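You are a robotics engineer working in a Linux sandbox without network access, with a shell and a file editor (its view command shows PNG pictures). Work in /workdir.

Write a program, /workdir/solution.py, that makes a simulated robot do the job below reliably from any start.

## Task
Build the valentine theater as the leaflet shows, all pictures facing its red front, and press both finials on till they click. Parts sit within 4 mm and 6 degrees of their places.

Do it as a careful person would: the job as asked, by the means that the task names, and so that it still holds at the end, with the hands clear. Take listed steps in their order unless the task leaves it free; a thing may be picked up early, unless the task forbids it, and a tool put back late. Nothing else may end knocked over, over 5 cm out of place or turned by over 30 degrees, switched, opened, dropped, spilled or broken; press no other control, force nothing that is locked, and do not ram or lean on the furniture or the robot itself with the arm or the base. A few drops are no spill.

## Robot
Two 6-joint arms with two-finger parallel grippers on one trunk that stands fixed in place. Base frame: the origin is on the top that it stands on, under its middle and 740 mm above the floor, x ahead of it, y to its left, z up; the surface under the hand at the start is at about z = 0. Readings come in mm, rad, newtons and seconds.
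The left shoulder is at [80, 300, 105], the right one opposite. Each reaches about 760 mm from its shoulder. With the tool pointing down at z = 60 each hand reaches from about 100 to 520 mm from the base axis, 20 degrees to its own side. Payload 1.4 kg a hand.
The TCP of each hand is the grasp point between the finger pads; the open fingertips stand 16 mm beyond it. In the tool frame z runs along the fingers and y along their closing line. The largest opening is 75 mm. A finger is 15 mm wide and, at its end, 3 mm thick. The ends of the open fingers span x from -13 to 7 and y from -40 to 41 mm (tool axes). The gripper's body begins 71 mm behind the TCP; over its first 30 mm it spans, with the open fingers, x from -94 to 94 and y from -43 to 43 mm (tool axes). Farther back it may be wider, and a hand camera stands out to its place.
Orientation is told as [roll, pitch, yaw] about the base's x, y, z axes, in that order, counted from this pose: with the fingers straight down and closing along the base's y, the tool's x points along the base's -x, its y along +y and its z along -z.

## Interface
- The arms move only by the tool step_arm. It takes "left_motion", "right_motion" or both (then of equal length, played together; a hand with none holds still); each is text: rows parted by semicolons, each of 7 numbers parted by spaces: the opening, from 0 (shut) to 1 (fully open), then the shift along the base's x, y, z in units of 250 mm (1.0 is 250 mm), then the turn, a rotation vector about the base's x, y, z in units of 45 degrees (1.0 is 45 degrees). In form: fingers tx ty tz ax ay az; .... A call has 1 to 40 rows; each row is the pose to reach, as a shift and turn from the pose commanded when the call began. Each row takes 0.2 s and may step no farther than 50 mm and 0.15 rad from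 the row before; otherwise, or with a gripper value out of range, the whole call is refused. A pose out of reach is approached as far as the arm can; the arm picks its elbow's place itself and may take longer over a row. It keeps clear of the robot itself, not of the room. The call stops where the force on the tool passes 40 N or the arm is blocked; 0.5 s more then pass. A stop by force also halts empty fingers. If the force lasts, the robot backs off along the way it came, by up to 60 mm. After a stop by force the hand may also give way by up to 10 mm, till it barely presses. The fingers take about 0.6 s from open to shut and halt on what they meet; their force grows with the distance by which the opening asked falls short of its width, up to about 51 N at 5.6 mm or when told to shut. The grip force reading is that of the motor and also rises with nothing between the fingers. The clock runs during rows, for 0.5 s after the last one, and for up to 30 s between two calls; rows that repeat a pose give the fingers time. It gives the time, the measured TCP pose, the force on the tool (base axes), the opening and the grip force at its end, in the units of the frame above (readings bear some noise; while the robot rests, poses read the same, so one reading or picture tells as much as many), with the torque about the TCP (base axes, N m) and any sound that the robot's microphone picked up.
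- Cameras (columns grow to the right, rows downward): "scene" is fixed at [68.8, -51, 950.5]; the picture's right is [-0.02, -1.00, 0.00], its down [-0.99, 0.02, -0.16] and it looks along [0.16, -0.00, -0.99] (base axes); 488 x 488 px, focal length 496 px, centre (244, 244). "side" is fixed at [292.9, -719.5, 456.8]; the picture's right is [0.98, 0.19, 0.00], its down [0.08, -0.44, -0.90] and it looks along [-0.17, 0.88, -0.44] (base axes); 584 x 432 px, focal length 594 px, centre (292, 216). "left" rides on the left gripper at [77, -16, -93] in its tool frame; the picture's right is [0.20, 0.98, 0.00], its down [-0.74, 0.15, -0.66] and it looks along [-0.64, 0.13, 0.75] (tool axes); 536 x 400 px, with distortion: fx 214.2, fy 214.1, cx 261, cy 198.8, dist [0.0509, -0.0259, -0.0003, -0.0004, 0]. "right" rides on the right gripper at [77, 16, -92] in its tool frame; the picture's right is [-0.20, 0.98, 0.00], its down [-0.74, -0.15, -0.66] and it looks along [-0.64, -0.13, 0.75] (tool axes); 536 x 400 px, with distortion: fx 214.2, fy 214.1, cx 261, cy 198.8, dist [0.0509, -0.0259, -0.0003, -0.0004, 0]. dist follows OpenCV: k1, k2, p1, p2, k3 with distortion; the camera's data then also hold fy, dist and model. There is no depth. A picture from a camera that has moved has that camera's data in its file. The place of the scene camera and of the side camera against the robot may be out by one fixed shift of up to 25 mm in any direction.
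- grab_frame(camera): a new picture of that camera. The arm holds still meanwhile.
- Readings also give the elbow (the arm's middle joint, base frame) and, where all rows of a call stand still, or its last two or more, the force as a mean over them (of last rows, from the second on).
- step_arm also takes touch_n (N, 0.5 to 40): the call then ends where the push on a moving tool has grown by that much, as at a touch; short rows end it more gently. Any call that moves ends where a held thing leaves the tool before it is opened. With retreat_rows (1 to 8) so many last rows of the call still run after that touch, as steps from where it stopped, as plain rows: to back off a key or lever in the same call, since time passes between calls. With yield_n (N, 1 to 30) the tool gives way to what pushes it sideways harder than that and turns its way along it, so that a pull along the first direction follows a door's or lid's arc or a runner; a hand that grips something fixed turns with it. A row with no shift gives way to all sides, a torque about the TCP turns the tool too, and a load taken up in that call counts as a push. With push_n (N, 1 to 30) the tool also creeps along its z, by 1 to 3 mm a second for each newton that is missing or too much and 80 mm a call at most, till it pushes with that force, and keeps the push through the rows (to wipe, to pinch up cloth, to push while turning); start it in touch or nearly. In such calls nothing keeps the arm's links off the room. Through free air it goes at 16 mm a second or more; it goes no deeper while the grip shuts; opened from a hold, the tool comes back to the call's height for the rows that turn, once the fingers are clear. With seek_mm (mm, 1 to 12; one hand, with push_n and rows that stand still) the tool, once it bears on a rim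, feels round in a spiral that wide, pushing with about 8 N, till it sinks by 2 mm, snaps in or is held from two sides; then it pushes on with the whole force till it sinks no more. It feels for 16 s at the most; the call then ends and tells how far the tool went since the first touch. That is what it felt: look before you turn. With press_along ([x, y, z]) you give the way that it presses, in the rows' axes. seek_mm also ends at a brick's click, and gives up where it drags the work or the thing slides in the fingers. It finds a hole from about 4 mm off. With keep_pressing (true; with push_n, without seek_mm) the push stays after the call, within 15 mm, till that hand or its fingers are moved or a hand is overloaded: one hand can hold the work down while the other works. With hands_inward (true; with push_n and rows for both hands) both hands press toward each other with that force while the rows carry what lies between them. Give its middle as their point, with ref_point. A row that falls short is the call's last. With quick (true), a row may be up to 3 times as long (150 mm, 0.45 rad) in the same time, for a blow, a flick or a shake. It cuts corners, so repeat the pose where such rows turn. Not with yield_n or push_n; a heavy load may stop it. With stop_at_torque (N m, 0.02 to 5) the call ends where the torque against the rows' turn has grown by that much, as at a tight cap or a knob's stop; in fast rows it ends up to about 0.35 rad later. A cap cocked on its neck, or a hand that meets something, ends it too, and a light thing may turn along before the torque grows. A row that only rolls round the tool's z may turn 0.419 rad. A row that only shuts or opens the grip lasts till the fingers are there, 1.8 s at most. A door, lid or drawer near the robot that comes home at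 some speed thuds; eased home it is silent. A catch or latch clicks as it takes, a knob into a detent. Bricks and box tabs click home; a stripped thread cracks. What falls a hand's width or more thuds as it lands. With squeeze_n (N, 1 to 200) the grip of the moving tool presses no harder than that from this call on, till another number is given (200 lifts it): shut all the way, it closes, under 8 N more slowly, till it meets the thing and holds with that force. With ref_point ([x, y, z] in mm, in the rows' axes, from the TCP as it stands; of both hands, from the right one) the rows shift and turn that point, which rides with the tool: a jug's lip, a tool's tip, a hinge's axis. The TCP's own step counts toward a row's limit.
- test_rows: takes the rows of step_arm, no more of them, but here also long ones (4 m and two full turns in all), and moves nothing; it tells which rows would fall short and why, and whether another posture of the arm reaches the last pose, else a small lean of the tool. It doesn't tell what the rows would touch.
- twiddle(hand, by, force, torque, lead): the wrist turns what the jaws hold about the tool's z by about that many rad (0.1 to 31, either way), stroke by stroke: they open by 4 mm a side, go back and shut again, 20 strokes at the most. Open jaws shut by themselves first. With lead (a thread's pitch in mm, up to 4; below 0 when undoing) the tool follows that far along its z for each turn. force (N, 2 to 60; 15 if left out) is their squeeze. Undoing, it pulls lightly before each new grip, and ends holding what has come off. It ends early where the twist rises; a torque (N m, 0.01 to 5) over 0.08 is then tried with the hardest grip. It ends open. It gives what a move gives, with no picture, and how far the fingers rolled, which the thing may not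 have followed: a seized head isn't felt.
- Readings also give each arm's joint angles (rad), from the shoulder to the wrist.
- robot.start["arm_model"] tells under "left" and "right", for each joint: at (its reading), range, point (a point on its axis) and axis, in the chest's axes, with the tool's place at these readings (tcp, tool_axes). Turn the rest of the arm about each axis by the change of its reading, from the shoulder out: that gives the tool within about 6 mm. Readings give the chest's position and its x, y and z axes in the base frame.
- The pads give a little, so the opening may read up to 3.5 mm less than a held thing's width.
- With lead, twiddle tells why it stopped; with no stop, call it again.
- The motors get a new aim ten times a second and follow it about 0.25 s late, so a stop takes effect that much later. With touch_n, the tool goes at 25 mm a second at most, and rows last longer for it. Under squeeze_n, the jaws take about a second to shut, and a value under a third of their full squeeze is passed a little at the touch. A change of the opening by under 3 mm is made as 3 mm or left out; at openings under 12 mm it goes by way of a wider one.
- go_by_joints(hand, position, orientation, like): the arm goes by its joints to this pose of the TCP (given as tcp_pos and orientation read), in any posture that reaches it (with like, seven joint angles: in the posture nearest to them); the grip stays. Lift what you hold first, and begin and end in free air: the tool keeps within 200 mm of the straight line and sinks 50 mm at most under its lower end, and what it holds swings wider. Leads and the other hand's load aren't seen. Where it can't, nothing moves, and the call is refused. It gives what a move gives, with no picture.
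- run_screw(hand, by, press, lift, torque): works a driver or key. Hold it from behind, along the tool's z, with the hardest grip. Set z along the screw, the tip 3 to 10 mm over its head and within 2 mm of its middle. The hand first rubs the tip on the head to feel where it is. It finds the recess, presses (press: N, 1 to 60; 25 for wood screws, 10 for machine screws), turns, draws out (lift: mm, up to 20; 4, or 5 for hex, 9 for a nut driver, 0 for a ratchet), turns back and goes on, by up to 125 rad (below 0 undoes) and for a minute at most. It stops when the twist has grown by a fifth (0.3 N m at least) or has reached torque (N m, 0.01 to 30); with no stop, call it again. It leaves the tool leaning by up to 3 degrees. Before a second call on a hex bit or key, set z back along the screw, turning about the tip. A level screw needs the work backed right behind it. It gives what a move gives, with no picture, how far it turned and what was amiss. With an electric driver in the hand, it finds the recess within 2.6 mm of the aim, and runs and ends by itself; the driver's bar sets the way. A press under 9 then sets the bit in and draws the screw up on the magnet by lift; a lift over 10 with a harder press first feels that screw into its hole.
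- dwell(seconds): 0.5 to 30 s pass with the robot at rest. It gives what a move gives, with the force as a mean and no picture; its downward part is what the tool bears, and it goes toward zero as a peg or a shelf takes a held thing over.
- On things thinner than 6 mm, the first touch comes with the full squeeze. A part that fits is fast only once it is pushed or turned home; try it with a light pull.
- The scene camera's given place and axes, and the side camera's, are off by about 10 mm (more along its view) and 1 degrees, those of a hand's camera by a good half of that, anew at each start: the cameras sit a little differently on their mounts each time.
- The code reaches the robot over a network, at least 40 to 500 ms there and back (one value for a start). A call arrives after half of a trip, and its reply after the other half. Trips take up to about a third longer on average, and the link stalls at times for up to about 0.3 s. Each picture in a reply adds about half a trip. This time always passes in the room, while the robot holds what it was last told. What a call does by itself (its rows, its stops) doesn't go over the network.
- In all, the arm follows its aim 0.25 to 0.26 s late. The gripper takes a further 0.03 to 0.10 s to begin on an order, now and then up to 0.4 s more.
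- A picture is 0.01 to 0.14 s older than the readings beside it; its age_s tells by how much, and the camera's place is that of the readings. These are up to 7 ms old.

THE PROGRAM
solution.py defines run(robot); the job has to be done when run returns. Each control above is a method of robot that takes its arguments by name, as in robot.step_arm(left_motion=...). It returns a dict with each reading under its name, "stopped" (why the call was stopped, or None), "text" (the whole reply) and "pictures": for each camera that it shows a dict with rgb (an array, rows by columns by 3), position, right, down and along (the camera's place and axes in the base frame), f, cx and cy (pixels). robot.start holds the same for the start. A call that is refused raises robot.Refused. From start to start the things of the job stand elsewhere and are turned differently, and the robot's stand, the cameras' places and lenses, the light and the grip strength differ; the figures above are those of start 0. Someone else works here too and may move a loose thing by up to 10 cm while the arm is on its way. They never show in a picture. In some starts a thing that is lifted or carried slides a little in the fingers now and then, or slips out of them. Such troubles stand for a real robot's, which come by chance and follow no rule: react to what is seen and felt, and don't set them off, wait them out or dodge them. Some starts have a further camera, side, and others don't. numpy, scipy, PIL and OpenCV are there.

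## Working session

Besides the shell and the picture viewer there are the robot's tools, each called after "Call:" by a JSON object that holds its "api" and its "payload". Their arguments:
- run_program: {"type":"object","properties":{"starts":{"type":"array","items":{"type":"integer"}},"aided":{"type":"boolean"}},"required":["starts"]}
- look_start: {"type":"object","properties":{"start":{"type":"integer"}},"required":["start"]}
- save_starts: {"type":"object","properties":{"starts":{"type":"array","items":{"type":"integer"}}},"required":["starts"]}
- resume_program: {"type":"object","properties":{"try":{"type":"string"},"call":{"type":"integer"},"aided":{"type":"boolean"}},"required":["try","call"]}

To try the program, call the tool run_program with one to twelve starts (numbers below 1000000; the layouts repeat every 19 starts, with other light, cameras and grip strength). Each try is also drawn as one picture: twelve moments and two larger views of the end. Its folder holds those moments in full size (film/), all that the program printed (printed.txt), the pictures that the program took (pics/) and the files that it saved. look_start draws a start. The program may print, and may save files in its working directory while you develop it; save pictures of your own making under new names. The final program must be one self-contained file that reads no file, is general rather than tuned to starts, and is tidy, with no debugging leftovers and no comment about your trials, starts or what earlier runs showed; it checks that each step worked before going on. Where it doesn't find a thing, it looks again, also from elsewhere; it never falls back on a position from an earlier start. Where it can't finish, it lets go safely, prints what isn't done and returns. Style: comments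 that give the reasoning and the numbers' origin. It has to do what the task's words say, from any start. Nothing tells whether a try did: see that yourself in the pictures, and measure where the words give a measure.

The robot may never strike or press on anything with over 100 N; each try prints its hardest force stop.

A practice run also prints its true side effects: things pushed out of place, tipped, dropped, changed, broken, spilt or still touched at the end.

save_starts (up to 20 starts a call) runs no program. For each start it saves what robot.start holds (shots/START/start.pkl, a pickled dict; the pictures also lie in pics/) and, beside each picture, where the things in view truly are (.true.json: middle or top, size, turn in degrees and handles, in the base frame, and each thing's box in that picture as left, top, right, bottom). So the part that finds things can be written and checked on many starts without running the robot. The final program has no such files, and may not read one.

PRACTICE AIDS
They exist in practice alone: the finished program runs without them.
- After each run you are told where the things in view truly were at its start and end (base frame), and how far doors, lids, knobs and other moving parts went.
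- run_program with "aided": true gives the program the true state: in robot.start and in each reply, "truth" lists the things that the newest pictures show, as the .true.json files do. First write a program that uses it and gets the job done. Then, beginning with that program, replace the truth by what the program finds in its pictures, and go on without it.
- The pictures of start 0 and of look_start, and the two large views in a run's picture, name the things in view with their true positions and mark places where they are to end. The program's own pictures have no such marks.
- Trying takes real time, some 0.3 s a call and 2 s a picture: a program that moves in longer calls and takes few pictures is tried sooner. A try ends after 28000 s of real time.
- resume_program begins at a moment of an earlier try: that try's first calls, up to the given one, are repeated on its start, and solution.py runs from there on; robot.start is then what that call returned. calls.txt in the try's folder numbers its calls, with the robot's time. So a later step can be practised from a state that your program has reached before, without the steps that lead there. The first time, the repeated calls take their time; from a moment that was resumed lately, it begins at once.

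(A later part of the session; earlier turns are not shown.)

```bash
cd /workdir; ls runs | tail -8; cat runs/030_start132/said.txt | tail -70
```

```text
026_start133
026_start134
026_start135
027_start127
028_start127
029_start132
030_start127
030_start132
[22] spot roof scene camera 0.96 [-88.4 200.    6. ] 0 
[22] spot finial_a scene camera 0.82 [ -75. -125.    6.] 0 
[22] spot finial_b scene camera 0.81 [-127.23 -125.      6.  ] 0 
[22] mark wall_a
[22] PLAN wall_a right hd0 t50 at(0, 0, 98) 0 False (array([128.25,  53.99]), 92) (3.12, 1)
[25] approach wall_a [  0.43 108.  ] [-0.05 -0.23  0.06 -0.03  0.    0.12]
[28] approach wall_a [ 0.57 97.  ] [-0.07 -0.09  0.01 -0.03  0.04  0.04]
[33] width 12.4 58.9 [0.1, 0.8, 0.0] [ 0.17  0.01  0.41  0.18 -0.07  0.26]
[35] lifted 26 [  0.11 106.  ] [-0.11 -1.27  0.48  0.81 -0.26 -0.16] 5.8
[35] bring 2 0
[36] watch 40 (np.float64(0.83), array([-124.05,   83.43,  205.62]))
[40] check [  0.12 136.  ] moved [-2.04  0.14  1.07 -0.01 -1.04  0.16] since taken [-2.15 -1.13  1.56]
[40] mark wall_a over
[43] EARLY 42.2 [-0.8, -1.7, 8.6]
[46] check [  0.09 180.  ] moved [-2.54  0.49  0.56 -0.52 -0.85 -0.22] since taken [15.02  0.23 17.49]
[48] EARLY 20.4 [2.5, -0.2, 6.8]
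[51] check [  0.27 154.  ] moved [ 10.38   7.45 -25.88  -2.63  11.79   1.56] since taken [40.76  7.8   4.99]
[56] check [  0.22 182.  ] moved [ 0.   -0.28  0.42 -0.26 -0.15 -0.27] since taken [40.76  7.51  5.41]
[56] hover [-0.  0.  0.] off [-1.39 -0.24 -1.86  0.19  0.09  0.44]
[64] feel True [(4.8, 0.8, -2.4), (4.0, 1.5, -0.9), (2.6, 1.6, -0.9), (0.9, 1.4, 0.4), (0.5, 2.5, 1.4), (0.0, 3.5, 2.2), (-0.3, 4.7, 2.1), (-0.8, 5.7, 3.7)] max 3.7 [ 2.2   6.71 -0.77  1.52 -0.47  0.45]
[67] mark left
[69] left wall_a [  0.09 184.  ] [-0.28  0.92  0.05 -0.05 -0.03 -0.13]
[72] mark wall_a
[72] PLAN wall_a left hd180 t30 at(0, 0, 84) 0 False None 3.3
[74] approach wall_a [  0.07 134.  ] [-0.01  0.06 -0.02  0.01  0.01 -0.08]
[76] approach wall_a [  0.04 146.  ] [-0.11 -0.04  0.   -0.   -0.01  0.01]
[78] width 0.0 40.9 [0.0, -0.3, 0.9] [-0.82  0.23 -0.31  0.   -0.31  0.03]
[79] trouble the fingers closed to 0 mm on the wall_a
```

```bash
cd /workdir; cat src/j_grasps.py
```

```text
# ---------------------------------------------------------------- how to hold each part

LYING = 84.4  # a finial's tilt on its side, from its ball's and its foot's radius


def slant(closing, tilt, roll=0):
    """The tool's axes.  At closing 0 the fingers shut along y; tilt leans them toward +x, roll toward +y."""
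    return rz(closing) @ ry(-tilt) @ rx(roll) @ DOWN


class Grasp:
    """A way to hold a part: the tool's pose in the part's frame, what lies between the pads, and how wide the
    fingers go on and off it.  The spot comes to lie past the TCP by deep; the pads' middle is at 5 mm.
    With short, the part is let go that far above its seat.  A rough grasp only serves to move it elsewhere."""

    def __init__(self, R, spot, width, opening, cost=0.0, squeeze=200, deep=5, short=0, rough=False):
        self.T = pose(R, np.array(spot) - deep * R[:, 2])
        self.spot, self.width, self.opening, self.cost = spot, width, opening, cost
        self.squeeze, self.short, self.rough = squeeze, short, rough


def grasps(part):
    """The arms get a tool no higher than 170 mm unless it is tilted, so most grasps are.  Plates are held by
    their faces, near the top, the tool tilted in their plane."""
    along_x, along_y = (90, -90), (0, 180)
    # The farther down a plate is held, the more it can slide before it is lost; the palm must stay off its top.
    if part.startswith('wall'):
        return [Grasp(slant(c, tilt), (x, 0, z), 13, 34, abs(x) / 100 + abs(tilt - 35) / 200 + cost)
                for z, steepest, cost in ((84, 40, 0), (98, 70, 0.2), (106, 70, 0.45))
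                for c in along_y for tilt in range(10, steepest + 1, 10) for x in (-20, 0, 20)]
    if part in CARDS:
        # Where the hand would meet a wall, the grooves guide the card down the last bit by themselves.
        return [Grasp(slant(c, tilt), (0, y, z), 3, 15, abs(y) / 100 + cost, short=short)
                for c in along_x for tilt in range(25, 70, 3) for y in range(-39, 40, 13)
                for z, short, cost in ((92, 0, 0), (98, 0, 0.2), (92, 14, 0.8), (98, 14, 0.9), (86, 28, 1.0))]
    if part == 'roof':
        return ([Grasp(slant(c, tilt), (0, y, 20), 18, 42, abs(y) / 100)
                 for c in along_x for tilt in range(10, 60, 6) for y in (-18, 0, 18)]
                + [Grasp(slant(c, tilt), (0, 0, 20), 60, OPEN, 0.4) for c in along_y for tilt in range(10, 60, 6)])
    if part == 'heart':
        return [Grasp(slant(c, tilt), (0, y, z), 3, 20, 0.1 * (y != 0) + abs(tilt - 40) / 300) for c in along_x
                for tilt in range(15, 95, 10) for y, z in ((0, 43), (-15, 46), (15, 46))]
    if part == 'cat':
        # In its slot it stands too near the roof for a finger behind it, so it has to be held by its edges there.
        return ([Grasp(slant(c, tilt), (0, 0, z), 22, 42, squeeze=25)
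                 for c in along_y for tilt in range(35, 80, 5) for z in (49.5, 68)]
                + [Grasp(slant(c, tilt), (0, 0, 64), 3, 18) for c in along_x for tilt in range(-10, 70, 10)])
    # A finial is held at the fingers' ends, or these would meet the board beside one that lies.  Where there is
    # little room, a lying one is taken askew, which turns it a bit, or from end to end.
    ball, tilts = (0, 0, BALL_Z), (-15, 0, 12, 24, 36)
    square = [Grasp(slant(c, tilt), ball, 20, 36, abs(abs(tilt) - 35) / 200, deep=9)
              for c in range(0, 360, 15) for tilt in range(25, 130, 10)]
    oblique = [Grasp(ry(-LYING) @ slant(c + askew, tilt, roll), ball, 20, 29 + abs(askew) / 5,
                     (abs(askew) + abs(roll)) / 100, deep=9 + abs(tilt) / 15 + abs(roll) / 5, rough=True)
               for c in along_y for askew in range(-45, 46, 15) for tilt in tilts
               for roll in ((-12, 0, 12) if abs(tilt) < 13 else (0,))]
    endwise = [Grasp(ry(-LYING) @ slant(c + askew, tilt), (0, 0, 17), 34, 45,
                     0.4 + abs(askew) / 50, deep=9 + abs(tilt) / 15, rough=True)
               for c in along_x for askew in (-12, 0, 12) for tilt in tilts]
    return square + oblique + endwise


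def from_above(T):
    """The tool's poses on its way down to T, and up from it."""
    return [shift(0, 0, z) @ T for z in (26, 13, 0)]


def withdrawal(T):
    """The tool's poses on its way off a seated part."""
    return [shift(0, 0, 24 * share) @ T @ shift(0, 0, -20 * share) for share in (0, 0.3, 0.6, 1)]


def lying(degrees):
    """A finial on its side, its ball toward this heading and its middle over the origin."""
    return pose(rz(degrees) @ ry(LYING), (0, 0, BOARD_TOP + 9.6)) @ shift(0, 0, -17)


def off_board(point):
    """How far a point lies beyond the board's edge; below 0 on the board."""
    return float((np.abs(point[:2]) - (160, 300)).max())


class Planner:
    """Chooses hands and grasps so that a part gets to its place, which it enters from above."""
    FORK = 10  # the opening for pushing: two points of touch steer better than one

    def __init__(self, belief, part, place):
        self.belief, self.part, self.grasps = belief, part, grasps(part)
        self.spaces, self.known = {}, {}
        self.seats, self.place = place.poses(), place
        self.others = Blocks([(belief.pose(name), ranges) for name in belief.things() if name != part
                              for ranges in SHAPES[name].boxes[name in ('room', 'board'):]])  # all but the ground

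    def grade(self, hand, opening, tools, top):
        """From 0 (won't do) to 2 (joints and fingers have all the room that they need); top need only be reached."""
        key = (hand, opening, len(tools), *np.round(np.ravel([top, tools[0]]), 1))  # poses repeat on a round part
            if key[:2] not in self.spaces:
                self.spaces[key[:2]] = Space(self.belief, hand, opening, without=(self.part, OTHER[hand]))
            space = self.spaces[key[:2]]
            high = leeway(solve(space.base, top) - self.belief.value[hand + ' joints'])
            free, clear = space.rating(tools) if high > 0 else (0, 0)
            self.known[key] = (min(free / 0.3, high / 0.3, 1) + min(clear / 8, 1)) * (free > 0 and clear > 1.5)

    def best_seat(self, hand, grasp):
        """The grade of the seat that this hand reaches best with this grasp, and its number."""
        grades = [self.grade(hand, grasp.opening, self.place.way_out(shift(0, 0, grasp.short) @ T),
                             shift(0, 0, self.place.rise) @ T)
                  for T in (seat @ grasp.T for seat in self.seats)]
        return max(grades), int(np.argmax(grades))

    def reach(self, hand, grasp, P):
        """The grade for taking the part at P, or for putting it down there; lower if the hand's camera can't see it."""
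        tools = from_above(P @ grasp.T)
        grade = self.grade(hand, grasp.opening, tools, tools[0])
        if grade > 0:
            eye = apply(tools[1], self.belief.value[hand + ' camera'][:3, 3])
            grade *= 0.7 if self.others.distance(np.linspace(eye, apply(P, grasp.spot), 16)[:-2]).min() < 4 else 1
        return grade

    def best(self, P, grades):
        """The best (worth, hand, grasp) for reaching the part at P, among grasps that have these other grades."""
        plans = [(0, None, None)]
        for hand in SIDE:
            for k in np.flatnonzero(grades[hand]):
                pair = self.reach(hand, self.grasps[k], P), grades[hand][k]
                if pair[0] > 0:
                    plans.append((1 + min(pair) + 0.2 * max(pair) - self.grasps[k].cost, hand, self.grasps[k]))
        return max(plans, key=lambda plan: plan[0])

    def rests(self):
        """Other places where the part could be put down for a while.  A finial gets room to roll a little."""
        rng, now, rolls = self.belief.rng, self.belief.pose(self.part), self.part.startswith('finial')
        if self.part in ('cat', 'heart'):
            yield from (shift(x, y, BOARD_TOP) for x in RACK.values() for y in (-150, -240))
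        for _ in range(100000 * self.part.startswith(('wall', 'finial', 'roof'))):
            turn = rng.uniform(0, 360)
            P = lying(turn) if rolls else pose(rz(turn), (0, 0, BOARD_TOP))
            P = shift(*rng.uniform((-150, -290), (150, 290)), 0) @ P
            cloud = apply(P, SHAPES[self.part].cloud)
            if ((np.abs(cloud[:, :2]) < np.subtract((152, 292), 10 * rolls)).all() and norm(P[:2, 3] - now[:2, 3]) < 400
                    and self.others.distance(cloud).min() > 14 + 10 * rolls):
                yield P

    def plan(self):
        """The hand and grasp to pick the part up with, and where to put it down and take it anew if no grasp
        serves both where it is and at its seat.  None if that can't be done either."""
        now = self.belief.pose(self.part)
        seating = {hand: [0 if grasp.rough else self.best_seat(hand, grasp)[0] for grasp in self.grasps]
                   for hand in SIDE}
        worth, hand, grasp = self.best(now, seating)
        if worth > 0:
            self.note = round(worth, 2)  #dev
            return hand, grasp, None
        picking = {hand: np.array([self.reach(hand, grasp, now) for grasp in self.grasps]) for hand in SIDE}
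        best = (0,)
        for number, rest in enumerate(self.rests() if np.any(list(picking.values())) else ()):
            if best[0] > max(0, 3.1 - number / 1000) or number > 3000:
                break
            first = self.best(rest, picking)
            if first[0] > best[0]:
                worth = min(first[0], self.best(rest, seating)[0])
                best = (worth, *first[1:], rest) if worth > best[0] else best
        self.note = round(best[0], 2), number if len(best) > 1 else 0  #dev
        return best[1:] or None

    def sweep(self):
        """For a finial that can't be taken where it is: a hand, and the tool's poses that push it to more room.
        In a tight spot few pushes will do, so the best of many random ones are varied further, ever less."""
        rng, P = self.belief.rng, self.belief.pose(self.part)
        cloud, middle = apply(P, SHAPES[self.part].cloud), apply(P, (0, 0, 17))
        middle[2] = 9.6 + BOARD_TOP * (off_board(middle) < 0)
        tips = hand_balls('left', self.FORK)[:2 * len(FINGER_CLOUD), :3]
        least = min(9, self.others.distance(middle[None])[0] - 1)
        spaces = {hand: Space(self.belief, hand, self.FORK, without=(self.part, OTHER[hand])) for hand in SIDE}

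        def push(hand, figures):
            """A push's worth, what it lacks in room (about in mm), and the tool's poses."""
            toward, length, aside, *turns = figures
            way, side, _ = rz(toward).T
            track = middle + np.outer(np.linspace(0, length, 9), way)
            R = slant(*turns)
            T = pose(R, middle + aside * side - R @ (0, 0, 10))
            ends = apply(T, tips)
            T = shift(0, 0, middle[2] - 6.6 - ends[:, 2].min()) @ T  # the fingertips 3 mm over the ground
            behind = (cloud @ way).min() - (ends[ends[:, 2] < ends[:, 2].min() + 18] @ way).max()
            tools = from_above(shift(*(behind - 5) * way) @ T)
            tools += [shift(*(behind * way + point - middle)) @ T for point in track[1:]]
            tools.append(shift(0, 0, 26) @ shift(*-3 * way) @ tools[-1])
            free, clear = spaces[hand].rating(tools)
            lack = np.maximum(0, (least - self.others.distance(track).min(), 300 * (0.1 - free), 2 - clear,
                                  15 - off_board(track[-1]) * np.sign(off_board(middle)))).sum()
            low, high = self.others.distance(track[-1] + np.array([(0, 0, 0), (0, 0, 70)]))
            worth = min(low, 35) + min(high, 100) / 2 + 2 * min(clear, 6) - length / 20 - abs(aside)
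            return worth - 30 * lack - 100 * (lack > 0), lack, hand, figures, tools

        low, high = np.array([(-360, 25, -4, -360, -15, -40), (360, 120, 4, 360, 35, 40)])
        pushes = [push(hand, rng.uniform(low, high)) for hand in SIDE for _ in range(1000)]
        for size in np.geomspace(0.8, 0.1, 10):
            pushes = sorted(pushes, key=lambda entry: -entry[0])[:int(60 * size)]
            pushes += [push(hand, np.clip(rng.normal(figures, size * np.array((25, 25, 3, 25, 15, 15))), low, high))
                       for _, _, hand, figures, _ in pushes for _ in range(int(10 / size))]
        _, lack, hand, _, tools = max(pushes, key=lambda entry: entry[0])
        if lack > 0:
            raise Trouble(f'no hand can get at the {self.part}')
        return hand, tools
```

```bash
cd /workdir; cat src/k_job.py
```

```text
# ---------------------------------------------------------------- the job

STEPS = ('wall_a', 'wall_b', *CARDS, 'roof', 'finial_a', 'finial_b', 'cat', 'heart')  # as in the leaflet
SHEETS = (*CARDS, 'cat', 'heart')
# The parts that have no holder: their colour, the poses that they can lie in, and two points of theirs by
# which poses are told apart.
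FINIAL = ('gold', [shift(0, 0, BOARD_TOP)] + [lying(a) for a in range(0, 360, 15)], [(0, 0, 0), (0, 0, 34)])
LOOSE = dict(roof=('red', [pose(rz(a), (0, 0, BOARD_TOP)) for a in range(-90, 90, 3)], [(66, 80, 0), (-66, -80, 0)]),
             finial_a=FINIAL, finial_b=FINIAL)
# Offsets (x, y, turn in degrees) to try when a part stays on its slot's rim, which takes it from about 1 mm off.
PECKS = np.array([(0, 0, 0), (0, 0, 0), (0.8, 0.6, 0), (-0.8, -0.6, 0), (0.8, -0.6, 0.5), (-0.8, 0.6, -0.5),
                  (1.6, 1.3, 0), (-1.6, -1.3, 0), (1.6, -1.3, 0), (-1.6, 1.3, 0)])
# How a part may have moved since it was seen: in the fingers, on the board, as it was let go, and in a fall.
SLID, PUSHED = spread((3, 0.7, 3), (1.5, 4, 1.5)), spread((3, 3, 0), (0, 0, 3))
RELEASED, FALLEN = spread((1, 1, 3), (2, 2, 1)), spread((6, 6, 3), (3, 3, 5))
SEATED = spread((0.35, 0.35, 0.15), (0.15, 0.15, 0.3))  # a part's play in its seat
# A sheet sways by up to LEAN degrees in its holder, whose slot is 12 mm deep and 1 mm wider than it.
LEAN, LEANT = 4.7, spread((0.3, 0.3, 0), (0, 2, 0.2))


class Place:
    """Where a part is to go: its possible poses as the belief has them now, the things that these depend on,
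    and how far above them it first meets a rim."""

    def __init__(self, poses, anchors, depth):
        self.poses, self.anchors, self.depth = poses, anchors, depth
        self.rise, self.resting = depth + 13, anchors == ['board']

    def way_out(self, T):
        """The tool's poses on its way off a part that it has put here."""
        return from_above(T)[::-1] if self.resting else withdrawal(T)


def seat_of(belief, part):
    """The part's place in the theater.  The right wall is turned round, so that its grooves face inward."""
    at = belief.pose

    def across(x, y, z):
        """The frame midway between this point of the left wall and its mirror image on the right one."""
        left, right = apply(at('wall_b'), (x, y, z)), apply(at('wall_a'), (-x, y, z))
        return pose(rz(math.atan2(right[0] - left[0], left[1] - right[1]) / DEG), (left + right) / 2)

    height, walls = WALL_TOP - SLOT_FLOOR, ['wall_a', 'wall_b']
    if part in walls:
        T = shift(MIDDLE, WALL_Y, SLOT_FLOOR) if part == 'wall_b' else pose(rz(180), (MIDDLE, -WALL_Y, SLOT_FLOOR))
        return Place(lambda: [at('stage') @ T], ['stage'], STAGE_TOP - SLOT_FLOOR)
    if part in CARDS:
        x, depth = GROOVE_STEP * (2 - CARDS.index(part)), WALL_TOP - STAGE_TOP
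        return Place(lambda: [across(x, -0.8, height) @ shift(0, 0, -depth)], walls, depth)
    if part == 'roof':
        return Place(lambda: [across(0, PEG_Y - WALL_Y, height) @ pose(rz(a)) for a in (0, 180)], walls, 18)
    if part == 'cat':
        return Place(lambda: [at('stage') @ shift(-70.05, -30, SLOT_FLOOR)], ['stage'], STAGE_TOP - SLOT_FLOOR)
    if part == 'heart':  # the roof may lie either way round, but the heart is to face the front
        turn = 180 * (at('roof')[0, :3] @ at('stage')[0, :3] < 0)
        return Place(lambda: [at('roof') @ pose(rz(turn), (0, 0, 4.5))], ['roof'], 15.5)
    wall, peg = 'wall_b' if part == 'finial_a' else 'wall_a', (0, PEG_Y - WALL_Y, ROOF_TOP - SLOT_FLOOR)
    return Place(lambda: [pose(rz(a), apply(at(wall), peg)) for a in range(0, 360, 15)], [wall], 13.5)


def grounded(part, T):
    """The pose T, raised or lowered onto the board or the table; over the board's edge, in between."""
    marks = apply(T, LOOSE[part][2])
    share = np.clip(off_board(marks.mean(0)) / (0.4 * norm(np.subtract(*marks))), 0, 1)
    foot = 0 if T[2, 2] > 0.5 else lying(0)[2, 3] - BOARD_TOP
    return pose(T[:3, :3], (*T[:2, 3], BOARD_TOP * (1 - share) + foot))


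def landed(belief, part, T):
    """Where a part comes to rest that falls straight down from T.  The roof tips till its middle is lowest."""
    foot = 0.95 * SHAPES[part].cloud[SHAPES[part].cloud[:, 2] == 0]  # on its very rim it would not stay
    blocks = Blocks([(belief.pose(name), ranges) for name in belief.things() if name != part
                     for ranges in SHAPES[name].boxes[:1 if name == 'room' else None]])
    falls = (blocks.distance(apply(T, foot)[:, None] - np.outer(np.arange(600), (0, 0, 1))) < 0.5).argmax(1)
    if part != 'roof':
        return shift(0, 0, -falls.min()) @ T
    x, y, z = apply(T, foot).T
    plane = linprog((0, 0, 1), -np.c_[x - T[0, 3], y - T[1, 3], np.ones(len(x))], falls - z, bounds=(None, None)).x
    return pose(rot(np.arctan((plane[1], -plane[0], 0))) @ rz(heading(T)), (*T[:2, 3], plane[2]))


def rest_at(belief, part, T, grasp):
    """A place on the board, in the open or in one of the holders there, which are 12 mm high.  With a finial
    it is the tool that goes as planned, however the finial has turned in the fingers."""
    holders = Blocks([(np.eye(4), ranges) for ranges in SHAPES['board'].boxes[1:]])
    by_tool = part.startswith('finial')
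    return Place(lambda: [T @ grasp.T @ belief.value[part] if by_tool and part in belief.holder else T], ['board'],
                 12 * (part not in LOOSE and holders.distance(apply(T, SHAPES[part].cloud)).min() < 2))


def swung(belief, part):
    """A finial turns easily about its ball, on the board and in the fingers: that move, for finials only."""
    if not part.startswith('finial'):
        return []
    if part in belief.holder:
        return [([part], spread(0.5, 9))]
    lever = carry(-BALL_Z * belief.pose(part)[:3, 2])
    return [([part], lever @ spread((1.5, 1.5, 0), (0, 0, 12)) @ lever.T)]


def tipped(end, degrees, inset):
    """A wall, against its level pose: tipped about its foot's corner at this end (1 or -1), and set back from there."""
    return shift(end * (62 - inset), 0, 0) @ pose(ry(end * degrees)) @ shift(-end * 62, 0, 0)


class Job:
    def __init__(self, robot):
        self.belief = Belief()
        self.hands = Hands(robot, self.belief)
        self.eyes = Eyes(self.hands)
        self.built = ['stage']
        # Where to begin looking for the loose parts: the free patches left and right of the stage's front.
        self.last_seen = {part: np.array([-90.0, 200 if part == 'roof' else -125]) for part in LOOSE}
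        self.missed_at = np.full(2, np.inf)
        self.taken = None  # how the held part sat in the fingers at first

    def prepare(self):
        for hand in SIDE:
            self.eyes.rise(hand)
        find_board(self.belief, self.hands.robot)
        for hand in SIDE:
            self.eyes.calibrate(hand)
            self.clear_away(hand)

    def clear_away(self, *hands):
        """Parks these hands, or both: high up, and as far as there is room swung outward, off the other arm's way
        and the scene camera's view.  A hand that has no free way is tried again after the other."""
        belief = self.belief
        for hand in hands or (*SIDE, 'left'):
            stands = np.array([(SIDE[hand] * swing, -0.25, 1.5, 1.17, 0, 0) for swing in (0.65, 0.9, 0.4, 0.1, -0.2)])
            room = np.minimum(self.hands.space(hand).clearance(stands), 40)
            T = Links(belief.value[hand + ' base'], stands[room.argmax()]).tool()
            if norm(gap(T, belief.tool(hand))[:3]) > 30:
                with contextlib.suppress(Trouble):
                    self.hands.travel(hand, T)

    def spot(self, part, view, radius):
        """Looks for a loose part by its colour, round where it was last seen.  Tells whether it is as believed,
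        as far as this view shows; if not, it is moved in the belief, or forgotten."""
        belief, (colour, rests, marks) = self.belief, LOOSE[part]
        others = {name: body for name, body in belief.bodies(view.name).items() if name != part}
        was, size = belief.value.get(part), 2 if part == 'roof' else 1

        def scan(middle, reach, step, *more):
            """The scores of its poses round middle, and the best pose."""
            poses = [grounded(part, shift(*middle, 0) @ rest) for rest in rests] + list(more)
            poses = [shift(*-middle, 0) @ T for T in poses]
            scores = cover(view, others, SHAPES[part].solids, colour, poses, middle, reach, step * size)
            k, *cell = np.unravel_index(scores.argmax(), scores.shape)
            x, y = middle + step * size * (np.array(cell) - len(scores[0]) // 2)
            return scores, grounded(part, shift(x, y, 0) @ poses[k])

        _, roughly = scan(self.last_seen[part], radius, np.clip(radius / 70, 1.5, 2.2))
        scores, T = scan(apply(roughly, marks).mean(0)[:2], 18, 0.8)
        if was is not None:
            stays = scan(apply(was, marks).mean(0)[:2], 18, 0.8, was)[0][-1]
            stays = stays[(slice(len(stays) // 2 - 3, len(stays) // 2 + 4),) * 2].max()
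            shown = bare(view, apply(was, SHAPES[part].cloud), others)[0].mean()
            twins = [was, was @ pose(rz(180))]  # the roof looks the same either way round
            near = any(np.linalg.norm(apply(T, marks) - apply(twin, marks), axis=1).max() < 8 for twin in twins)
            if stays < 0.45 or not near: say('spot?', part, view.name, 'stays %.2f shown %.2f best %.2f' % (stays, shown, scores.max()), near)  #dev
            if (near or scores.max() < max(0.35, stays + 0.05)) and stays > 0.4 * shown - 0.1:
                return True
        belief.forget(part)
        say('spot', part, view.name, round(float(scores.max()), 2), T[:3, 3], round(heading(T)), 'lying' if T[2, 2] < 0.5 else '')
        if scores.max() > 0.35:
            # It may lean on something: a finial on the board's edge, the roof on whatever is under it.
            leans = abs(off_board(apply(T, marks).mean(0))) < norm(np.subtract(*marks)) / 2
            if part == 'roof':
                T = landed(belief, part, shift(0, 0, 30) @ T)
                leans = leans or T[2, 2] < 0.9999
            belief.put(part, T, spread((2.5, 2.5, 0.1 + leans), (0.1 + 2 * leans, 0.1 + 2 * leans, 10 / size ** 2)))
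            belief.see([view], [part])
            self.last_seen[part] = apply(belief.pose(part), marks).mean(0)[:2]
        return False

    def lies_loose(self, part):
        """Whether the part has no holder and isn't on top of the theater."""
        return part in LOOSE and (part not in self.belief.value or self.belief.pose(part)[2, 3] < WALL_TOP - 10)

    def survey(self):
        """With both arms out of the way, looks from above at what may have been moved."""
        self.clear_away()
        belief, views = self.belief, self.eyes.look('scene')
        for part in SHEETS:
            if part in belief.value and part not in self.built:
                belief.loosen([part], LEANT / 9)
        self.eyes.follow(views, (self.built, PUSHED), (self.built, 10 * PUSHED))
        for part in filter(self.lies_loose, LOOSE):
            for radius in (150, 320):
                self.spot(part, views[0], radius)
                if part in belief.value:
                    break

    def search(self, part):
        """Looks with the hands' cameras for a part that the scene camera doesn't show."""
        for hand in (*SIDE, *SIDE):
            for T in self.eyes.vantages(hand, np.r_[self.last_seen[part], 20], (260, 320), 50, 2):
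                with contextlib.suppress(Trouble):
                    self.hands.travel(hand, T, margin=40)
                    views = self.eyes.look(hand)
                    self.belief.see(views)
                    self.spot(part, views[0], 150)
                if part in self.belief.value:
                    return
            self.clear_away(hand)
        raise Trouble(f'the {part} is nowhere in sight')

    def sight(self, part, hand):
        """Makes sure, with the hand that is about to touch it, where the part is."""
        views, T = self.eyes.look(hand), self.belief.pose(part)
        moves = [([part], PUSHED)] + [([part], FALLEN)] * (part == 'roof') + swung(self.belief, part)
        if part in SHEETS:  # seen edge on, a sheet shows other edges if it leans the other way
            poses = [pose(rz(heading(T)) @ ry(lean), T[:3, 3]) for lean in (-LEAN, 0, LEAN)]
            moves = [([part], LEANT)] + [([part], LEANT / 4, P) for P in poses]
        fits = self.eyes.follow(views, *moves)
        say('approach', part, np.round(fits[part], 2), tw(gap(self.belief.pose(part), T)))
        # The hand's shadow can hide the colour, so a part that was found again at the same place is trusted.
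        where = self.last_seen.get(part)
        doubtful = self.lies_loose(part) and not (fits[part][0] > 0.5 and fits[part][1] > 20)
        if doubtful and norm(where - self.missed_at) > 5 and not self.spot(part, views[0], 25):
            self.missed_at = where
            raise Trouble(f'the {part} is not where it was seen')

    def sweep(self, part, hand, tools):
        self.hands.grip[hand] = Planner.FORK
        self.hands.travel(hand, tools[0])
        self.sight(part, hand)
        self.hands.settle(hand, tools[1], 1.0, 1.0)
        self.hands.slide(hand, *tools[2:], step=3)
        self.belief.forget(part)
        self.last_seen[part] = tools[-1][:2, 3]

    def take(self, part, hand, grasp):
        belief, hands = self.belief, self.hands
        hands.grip[hand] = grasp.opening
        hands.travel(hand, from_above(belief.pose(part) @ grasp.T)[0])
        for k in (1, 2):
            self.sight(part, hand)
            way = from_above(belief.pose(part) @ grasp.T)
            hands.settle(hand, way[k - 1], 1.5, 1.0)
            hands.settle(hand, way[k], 1.0, 0.7)
        T = inv(belief.tool(hand)) @ belief.pose(part)
        width = hands.fingers(hand, 0, squeeze_n=grasp.squeeze)
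        say('width', width, hands.reply[hand + '_grasp_force'], hands.reply[hand + '_ft_force'], tw(gap(T, inv(grasp.T))))
        if not max(1.0, grasp.width - 4 - 20 * grasp.rough) < width < grasp.width + 3 + 8 * grasp.rough:
            hands.fingers(hand, grasp.opening)
            if part in LOOSE:
                belief.forget(part)
            raise Trouble(f'the fingers closed to {width:.0f} mm on the {part}')
        # The pads center the part between them, and turn a plate flat against them.
        x, _, z = apply(T, grasp.spot)
        ball = part.startswith('finial')
        R = T[:3, :3] if ball else rot(np.cross(T[:3, :3] @ grasp.T[:3, 1], (0, 1, 0))) @ T[:3, :3]
        belief.holder[part] = hand
        belief.set(part, pose(R, (x, 0, z)) @ inv(shift(*grasp.spot)), spread(0, 0))
        belief.loosen([part], spread((0.9, 0.3, 0.9), (0.6, 0.8, 0.6)) + ball * spread(0, 1)
                      + grasp.rough * spread((2, 0.5, 0.5), (2, 2, 12)))
        self.taken = belief.value[part]

    def slips(self, part):
< truncated lines 265-320 >
....append((round(float(height), 1), round(float(belief.pose(part)[2, 3] - goal[2, 3]), 1), round(hands.lift(hand), 1)))  #dev
            if met:
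                break
        say('feel', met, log[-9:], 'max', max(f[2] for f in log), tw(gap(belief.pose(part), seat)))
        self.jolt()
        return height, met

    def jolt(self):
        """The stage stands loose, so a touch may have shifted all that is built, and each part within its play."""
        self.belief.loosen(self.built, spread((0.3, 0.3, 0), (0, 0, 0.15)))
        for part in self.built[1:]:
            self.belief.loosen([part], spread((0.1, 0.1, 0), (0.05, 0.03, 0.03)))

    def check(self, part, wide=False):
        """Looks with both hands how the held part and the theater stand to each other; if wide, from above too."""
        before = self.belief.value[part]  #dev
        views = self.eyes.look(*SIDE, *['scene'] * wide)
        self.eyes.follow(views, *self.slips(part), *[(self.built, size * PUSHED) for size in (1, 10)[:1 + wide]])
        say('check', np.round(self.eyes.fits[part], 2), 'moved', tw(gap(self.belief.value[part], before)), 'since taken', gap(self.belief.value[part], self.taken)[:3])

    def hover(self, part, hand, goal, rim):
        """Brings the part down to goal.  It may have slid in the fingers, so it goes by steps that would press with
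        7 N at the most.  If it meets the rim early, that tells how far it has slid, and it is lifted again."""
        belief, hands = self.belief, self.hands
        if belief.pose(part)[2, 3] < goal[2, 3] - 3:
            hands.slide(hand, shift(0, 0, goal[2, 3] - belief.pose(part)[2, 3]) @ belief.tool(hand))
        start = belief.pose(part)
        twist = gap(goal, start)
        count = max(1, math.ceil(-twist[2] / 3.5))
        for k in range(1, count + 1):
            shares = np.minimum(1, np.array((3, 3, 1, 3, 3, 3)) * k / count)  # lined up after a third of the way
            hands.slide(hand, nudge(start, twist * shares) @ inv(belief.value[part]))
            if hands.lift(hand) > 4:
                over = apply(belief.pose(part), SHAPES[part].cloud)[:, 2].min() - rim
                say('EARLY', round(over, 1), hands.reply[hand + '_ft_force'])
                belief.value[part] = belief.sunk(part, belief.value[part], np.clip(over, 0, 25))
                belief.loosen([part], SLID)
                self.jolt()
                hands.slide(hand, shift(0, 0, 10) @ belief.tool(hand))
                return False
        return True

    def enter(self, part, hand, place, k):
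        """Gets the part's foot past the rim, by light touches: from some 6 N on it would turn in the fingers.
        The cat, which is held by its edges, turns at any touch.  A wall is as long as its slot, so it goes in
        by the corner nearer the hand, is drawn to the slot's end, and is set level there.
        At a touch the wrist gives away from the arm: a card then slides off the near wall's rim, but drags the
        far wall along, with hardly any force.  So it keeps to the near side of its 0.7 mm of play."""
        belief, hands, depth = self.belief, self.hands, place.depth
        near = -np.sign(inv(belief.value[part])[:2, 2])  # the part's ends toward the hand
        grooved = part in CARDS and not place.resting
        lean = shift(0, 0.35 * near[1] * grooved, 0)
        moves = [(z, lean) for z in np.arange(0, -6.1, -1.2)]
        if part.startswith('wall') and not place.resting:
            lean = tipped(near[0], 4, 3)
            moves = ([(z, lean) for z, _ in moves[:5]]
                     + [(-4.8, tipped(near[0], a, -2.5)) for a in (4, 2.4, 1.6, 0.8, 0)] + moves[5:])

        def over(height, offset=np.eye(4), turn=0):
            return offset @ shift(0, 0, depth + height) @ place.poses()[k] @ pose(rz(turn))

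        for number, (x, y, turn) in enumerate(PECKS * belief.rng.choice((-1, 1), 3)):
            for _ in range(4):
                arrived = self.hover(part, hand, over(8) @ lean, over(0)[2, 3])
                self.check(part, wide=number % 4 == 2)
                if arrived and np.abs(gap(belief.pose(part), over(8) @ lean) * (1, 1, 1, 60, 60, 60)).max() < 3:
                    break
            else:
                raise Trouble(f"the {part} doesn't come to rest over its place")
            say('hover', np.array((x, y, turn)), 'off', tw(gap(belief.pose(part), over(8) @ lean)))
            if depth == 0:
                return
            seat = over(-depth, shift(x, y, 0), turn)
            for height in (5, 3.2, 1.8):
                hands.slide(hand, shift(0, 0, depth + height) @ seat @ lean @ inv(belief.value[part]))
            height, met = self.feel(part, hand, seat, [shift(0, 0, depth + z) @ seat @ T for z, T in moves], 4.5)
            dragged = grooved and norm(gap(belief.pose(part), seat)[:2]) > 2.2
            if not dragged and (not met or height < depth - 3.8):
                return
            hands.play(hand, hands.line(hand, [shift(0, 0, depth + 7 - height) @ belief.tool(hand)], 4))
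        raise Trouble(f"the {part} doesn't go into its place")

    def lower(self, part, hand, place, k, short):
        """Slides the part home, or to short of there.  A part that stops a little higher is askew, and drops home
        once let go.  A card that stops much higher runs beside a groove, and more force would spread the walls."""
        belief, hands = self.belief, self.hands
        for allowed in (2.2, 2.2, 5):
            seat = shift(0, 0, short) @ place.poses()[k]
            now = belief.pose(part)[2, 3] - seat[2, 3]
            heights = [*np.arange(now - 4, 25, -9), *np.arange(min(now - 2, 22), 4.5, -3),
                       *np.arange(min(now - 1, 4), -1.5 if short else -7, -1.5)]
            goals = [shift(0, 0, z) @ seat for z in heights or [0]]
            height, _ = self.feel(part, hand, seat, goals, 4.5 + allowed / 1.5, 0.4)
            eased = shift(0, 0, height) @ seat @ inv(belief.value[part])  # takes the push off
            hands.play(hand, hands.line(hand, [eased]))
            if -4.5 < height < allowed or place.depth == 0:
                return
            belief.strain(hand)
            if height > 15:
                break
            self.check(part)
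            say('lowered', tw(gap(belief.pose(part), place.poses()[k])))
        raise Trouble(f'the {part} stops {height:.0f} mm above its place')

    def press(self, part, hand, place, k):
        """Presses a finial down its peg till it clicks.  The wrist is so soft that an aim straight down would
        drag the theater sideways, so the aim is set off by what each joint gives."""
        belief, hands = self.belief, self.hands
        seat = place.poses()[k]
        self.feel(part, hand, seat, [shift(0, 0, z) @ seat for z in np.arange(5.5, 0, -1.2)], 3)
        tool, drift, clicked = belief.tool(hand), np.zeros(6), False
        for newtons in np.arange(3, 34, 1.5):
            sunk = shift(0, 0, min(0, belief.tool(hand)[2, 3] - tool[2, 3])) @ tool
            hands.play(hand, [nudge(hands.as_read(hand, sunk, newtons * (SERVO + FLEX)), drift)] * 2)
            drift += 0.4 * gap(hands.as_read(hand, sunk, newtons * FLEX), hands.reading[hand]) * (1, 1, 0, 1, 1, 1)
            say('press', newtons, tw(gap(belief.pose(part), seat)), np.array(hands.reply[hand + '_ft_force']), tw(drift))
            if 'snap' in hands.reply.get('heard', '') or 'click' in hands.reply.get('heard', ''):
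                clicked = True
                break
        gone = clicked * (tool[2, 3] - (seat @ inv(belief.value[part]))[2, 3])
        hands.play(hand, hands.line(hand, [shift(0, 0, 0.5 - gone) @ tool], 4))  # takes the push off
        say('eased', tw(gap(belief.pose(part), seat)), np.array(hands.reply[hand + '_ft_force']))
        for _ in range(4):
            self.jolt()
        if not clicked:
            raise Trouble(f"the {part} doesn't click")

    def set_down(self, part, hand, grasp, place):
        belief, hands = self.belief, self.hands
        self.draw_out(part, hand)
        k = self.bring(part, hand, grasp, place)
        mark(self, part + ' over')
        self.enter(part, hand, place, k)
        if part.startswith('finial') and not place.resting:
            self.press(part, hand, place, k)
        else:
            self.lower(part, hand, place, k, grasp.short * (not place.resting))
        belief.put(part, place.poses()[k], SEATED)
        hands.fingers(hand, grasp.opening)
        with contextlib.suppress(Trouble):  # the end of the way out may lie just beyond the arm's reach
            hands.slide(hand, *place.way_out(belief.tool(hand))[1:])
        mark(self, 'left')
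        self.confirm(part, OTHER[hand], place, k)

    def confirm(self, part, watcher, place, k):
        """Looks whether a part that was let go has stayed down in its place.  From low down, the edges behind a
        card can pass for its own, so a doubt is settled from higher up."""
        belief, resting = self.belief, place.resting
        for sure in (False, True):
            belief.put(part, place.poses()[k], SEATED + resting * PUSHED / 9)
            cloud = apply(belief.pose(part), SHAPES[part].cloud)
            if sure:
                top = np.r_[cloud.mean(0)[:2], cloud[:, 2].max()]
                with contextlib.suppress(Trouble):
                    self.eyes.watch(watcher, top, [([part], RELEASED)], lambda trial: trial.rows(part)[:3],
                                    lowest=top[2] + 100)
            theater = self.built + [part] * (not resting)
            moves = [([part], RELEASED), (theater, PUSHED)] + swung(belief, part) * resting
            fit = self.eyes.follow(self.eyes.look(*SIDE), *moves)[part]
            height = belief.pose(part)[2, 3] - place.poses()[k][2, 3]
            say('left', part, np.round(fit, 2), tw(gap(belief.pose(part), place.poses()[k])))
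            if resting:
                self.last_seen[part] = cloud.mean(0)[:2]
                return
            if height < 3 or fit[0] < 0.4 or part.startswith('finial'):  # a finial has clicked
                self.built.append(part)
                return
        raise Trouble(f'the {part} stands {height:.0f} mm too high')

    def advance(self, part):
        """Brings the part to its seat, or to where it can be taken in a better way."""
        belief = self.belief
        self.survey()
        mark(self, part)
        if part not in belief.value:
            self.search(part)
        seat = seat_of(belief, part)
        planner = Planner(belief, part, seat)
        plan = planner.plan()
        if plan is None and part.startswith('finial'):
            say('PLAN sweep')
            return self.sweep(part, *planner.sweep())
        if plan is None:
            raise Trouble(f'no hand can bring the {part} to its place')
        hand, grasp, rest = plan
        say('PLAN', part, hand, desc(grasp), grasp.short, grasp.rough, None if rest is None else (rest[:2, 3], round(heading(rest))), planner.note)
        self.take(part, hand, grasp)
        source = rest_at(belief, part, belief.pose(part), grasp)
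        # If it won't go to its place as it is held, it is put back, to be taken anew.
        for place in [seat if rest is None else rest_at(belief, part, rest, grasp)] * 3 + [source] * 2:
            try:
                return self.set_down(part, hand, grasp, place)
            except Dropped as trouble:
                self.report(trouble)
                return self.recover(part, hand, grasp, seat, source)
            except Trouble as trouble:
                if part not in belief.holder:
                    raise
                self.report(trouble)
        self.let_go(part, hand, grasp.opening)
        raise Trouble(f'the {part} could not be put back')

    def recover(self, part, hand, grasp, seat, source):
        """Looks for a part that has slipped out: right under the hand, in its seat, and where it came from."""
        belief, hands = self.belief, self.hands
        mark(self, 'dropped')
        T = landed(belief, part, belief.pose(part))
        places = [P for P in (*seat.poses()[:2], *source.poses())
                  if norm(gap(P, T)[:2]) < 10 and abs(gap(P, T)[5]) < 0.2]
        belief.put(part, T, RELEASED)
        hands.fingers(hand, grasp.opening)
        self.back_off()
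        views = self.eyes.look(*SIDE, 'scene')
        moves = ([part], FALLEN), *[([part], RELEASED, P) for P in places], (self.built, PUSHED)
        fit = self.eyes.follow(views, *moves)[part]
        say('recover', np.round(fit, 2), T[:3, 3], tw(gap(belief.pose(part), T)))
        self.last_seen[part] = apply(belief.pose(part), SHAPES[part].cloud).mean(0)[:2]
        off = min(norm(gap(belief.pose(part), P) * (1, 1, 1, 40, 40, 40)) for P in seat.poses())
        if fit[0] < 0.35:
            belief.forget(part)
        elif off < 2.5 and not part.startswith('finial'):
            self.built.append(part)

    def let_go(self, part, hand, opening):
        """Lowers the held part till it touches something, and leaves it there."""
        belief, hands = self.belief, self.hands
        height = apply(belief.pose(part), SHAPES[part].cloud)[:, 2].min()
        with contextlib.suppress(Trouble):
            hands.play(hand, hands.line(hand, [shift(0, 0, -height) @ belief.tool(hand)]), touch_n=8)
        belief.put(part, belief.pose(part), PUSHED + RELEASED)
        hands.fingers(hand, opening)

    def back_off(self):
        """Takes a hand that is close to things up from them."""
        for hand in SIDE:
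            if self.hands.space(hand).clearance(self.belief.angles_for(hand, self.belief.tool(hand)))[0] < 8:
                with contextlib.suppress(Trouble):
                    self.hands.slide(hand, shift(0, 0, 22) @ self.belief.tool(hand))

    def build(self, part):
        """Tells whether the part got to its seat."""
        for _ in range(12):
            if part in self.built or part not in (*LOOSE, *self.belief.value):
                break
            try:
                self.advance(part)
            except Trouble as trouble:
                self.report(trouble)
                self.back_off()
        return part in self.built

    @staticmethod
    def report(trouble):
        say('trouble', trouble)
        print(f'Setback: {trouble}.')


def run(robot):
    job = Job(robot)
    try:
        job.prepare()
        # Up to the roof, each part would shut out the one before it.  The last four stand by themselves, so one
        # that can't be got at is tried again when the others are out of its way.
        for part in STEPS + STEPS[-4:]:
            if not job.build(part) and 'roof' not in job.built:
                break
            say('cpu', round(time.process_time()))
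        job.clear_away()
    except Trouble as trouble:
        job.report(trouble)
    missing = [part for part in STEPS if part not in job.built]
    print('Not in place: ' + ', '.join(missing) if missing else 'The theater is built.')
```

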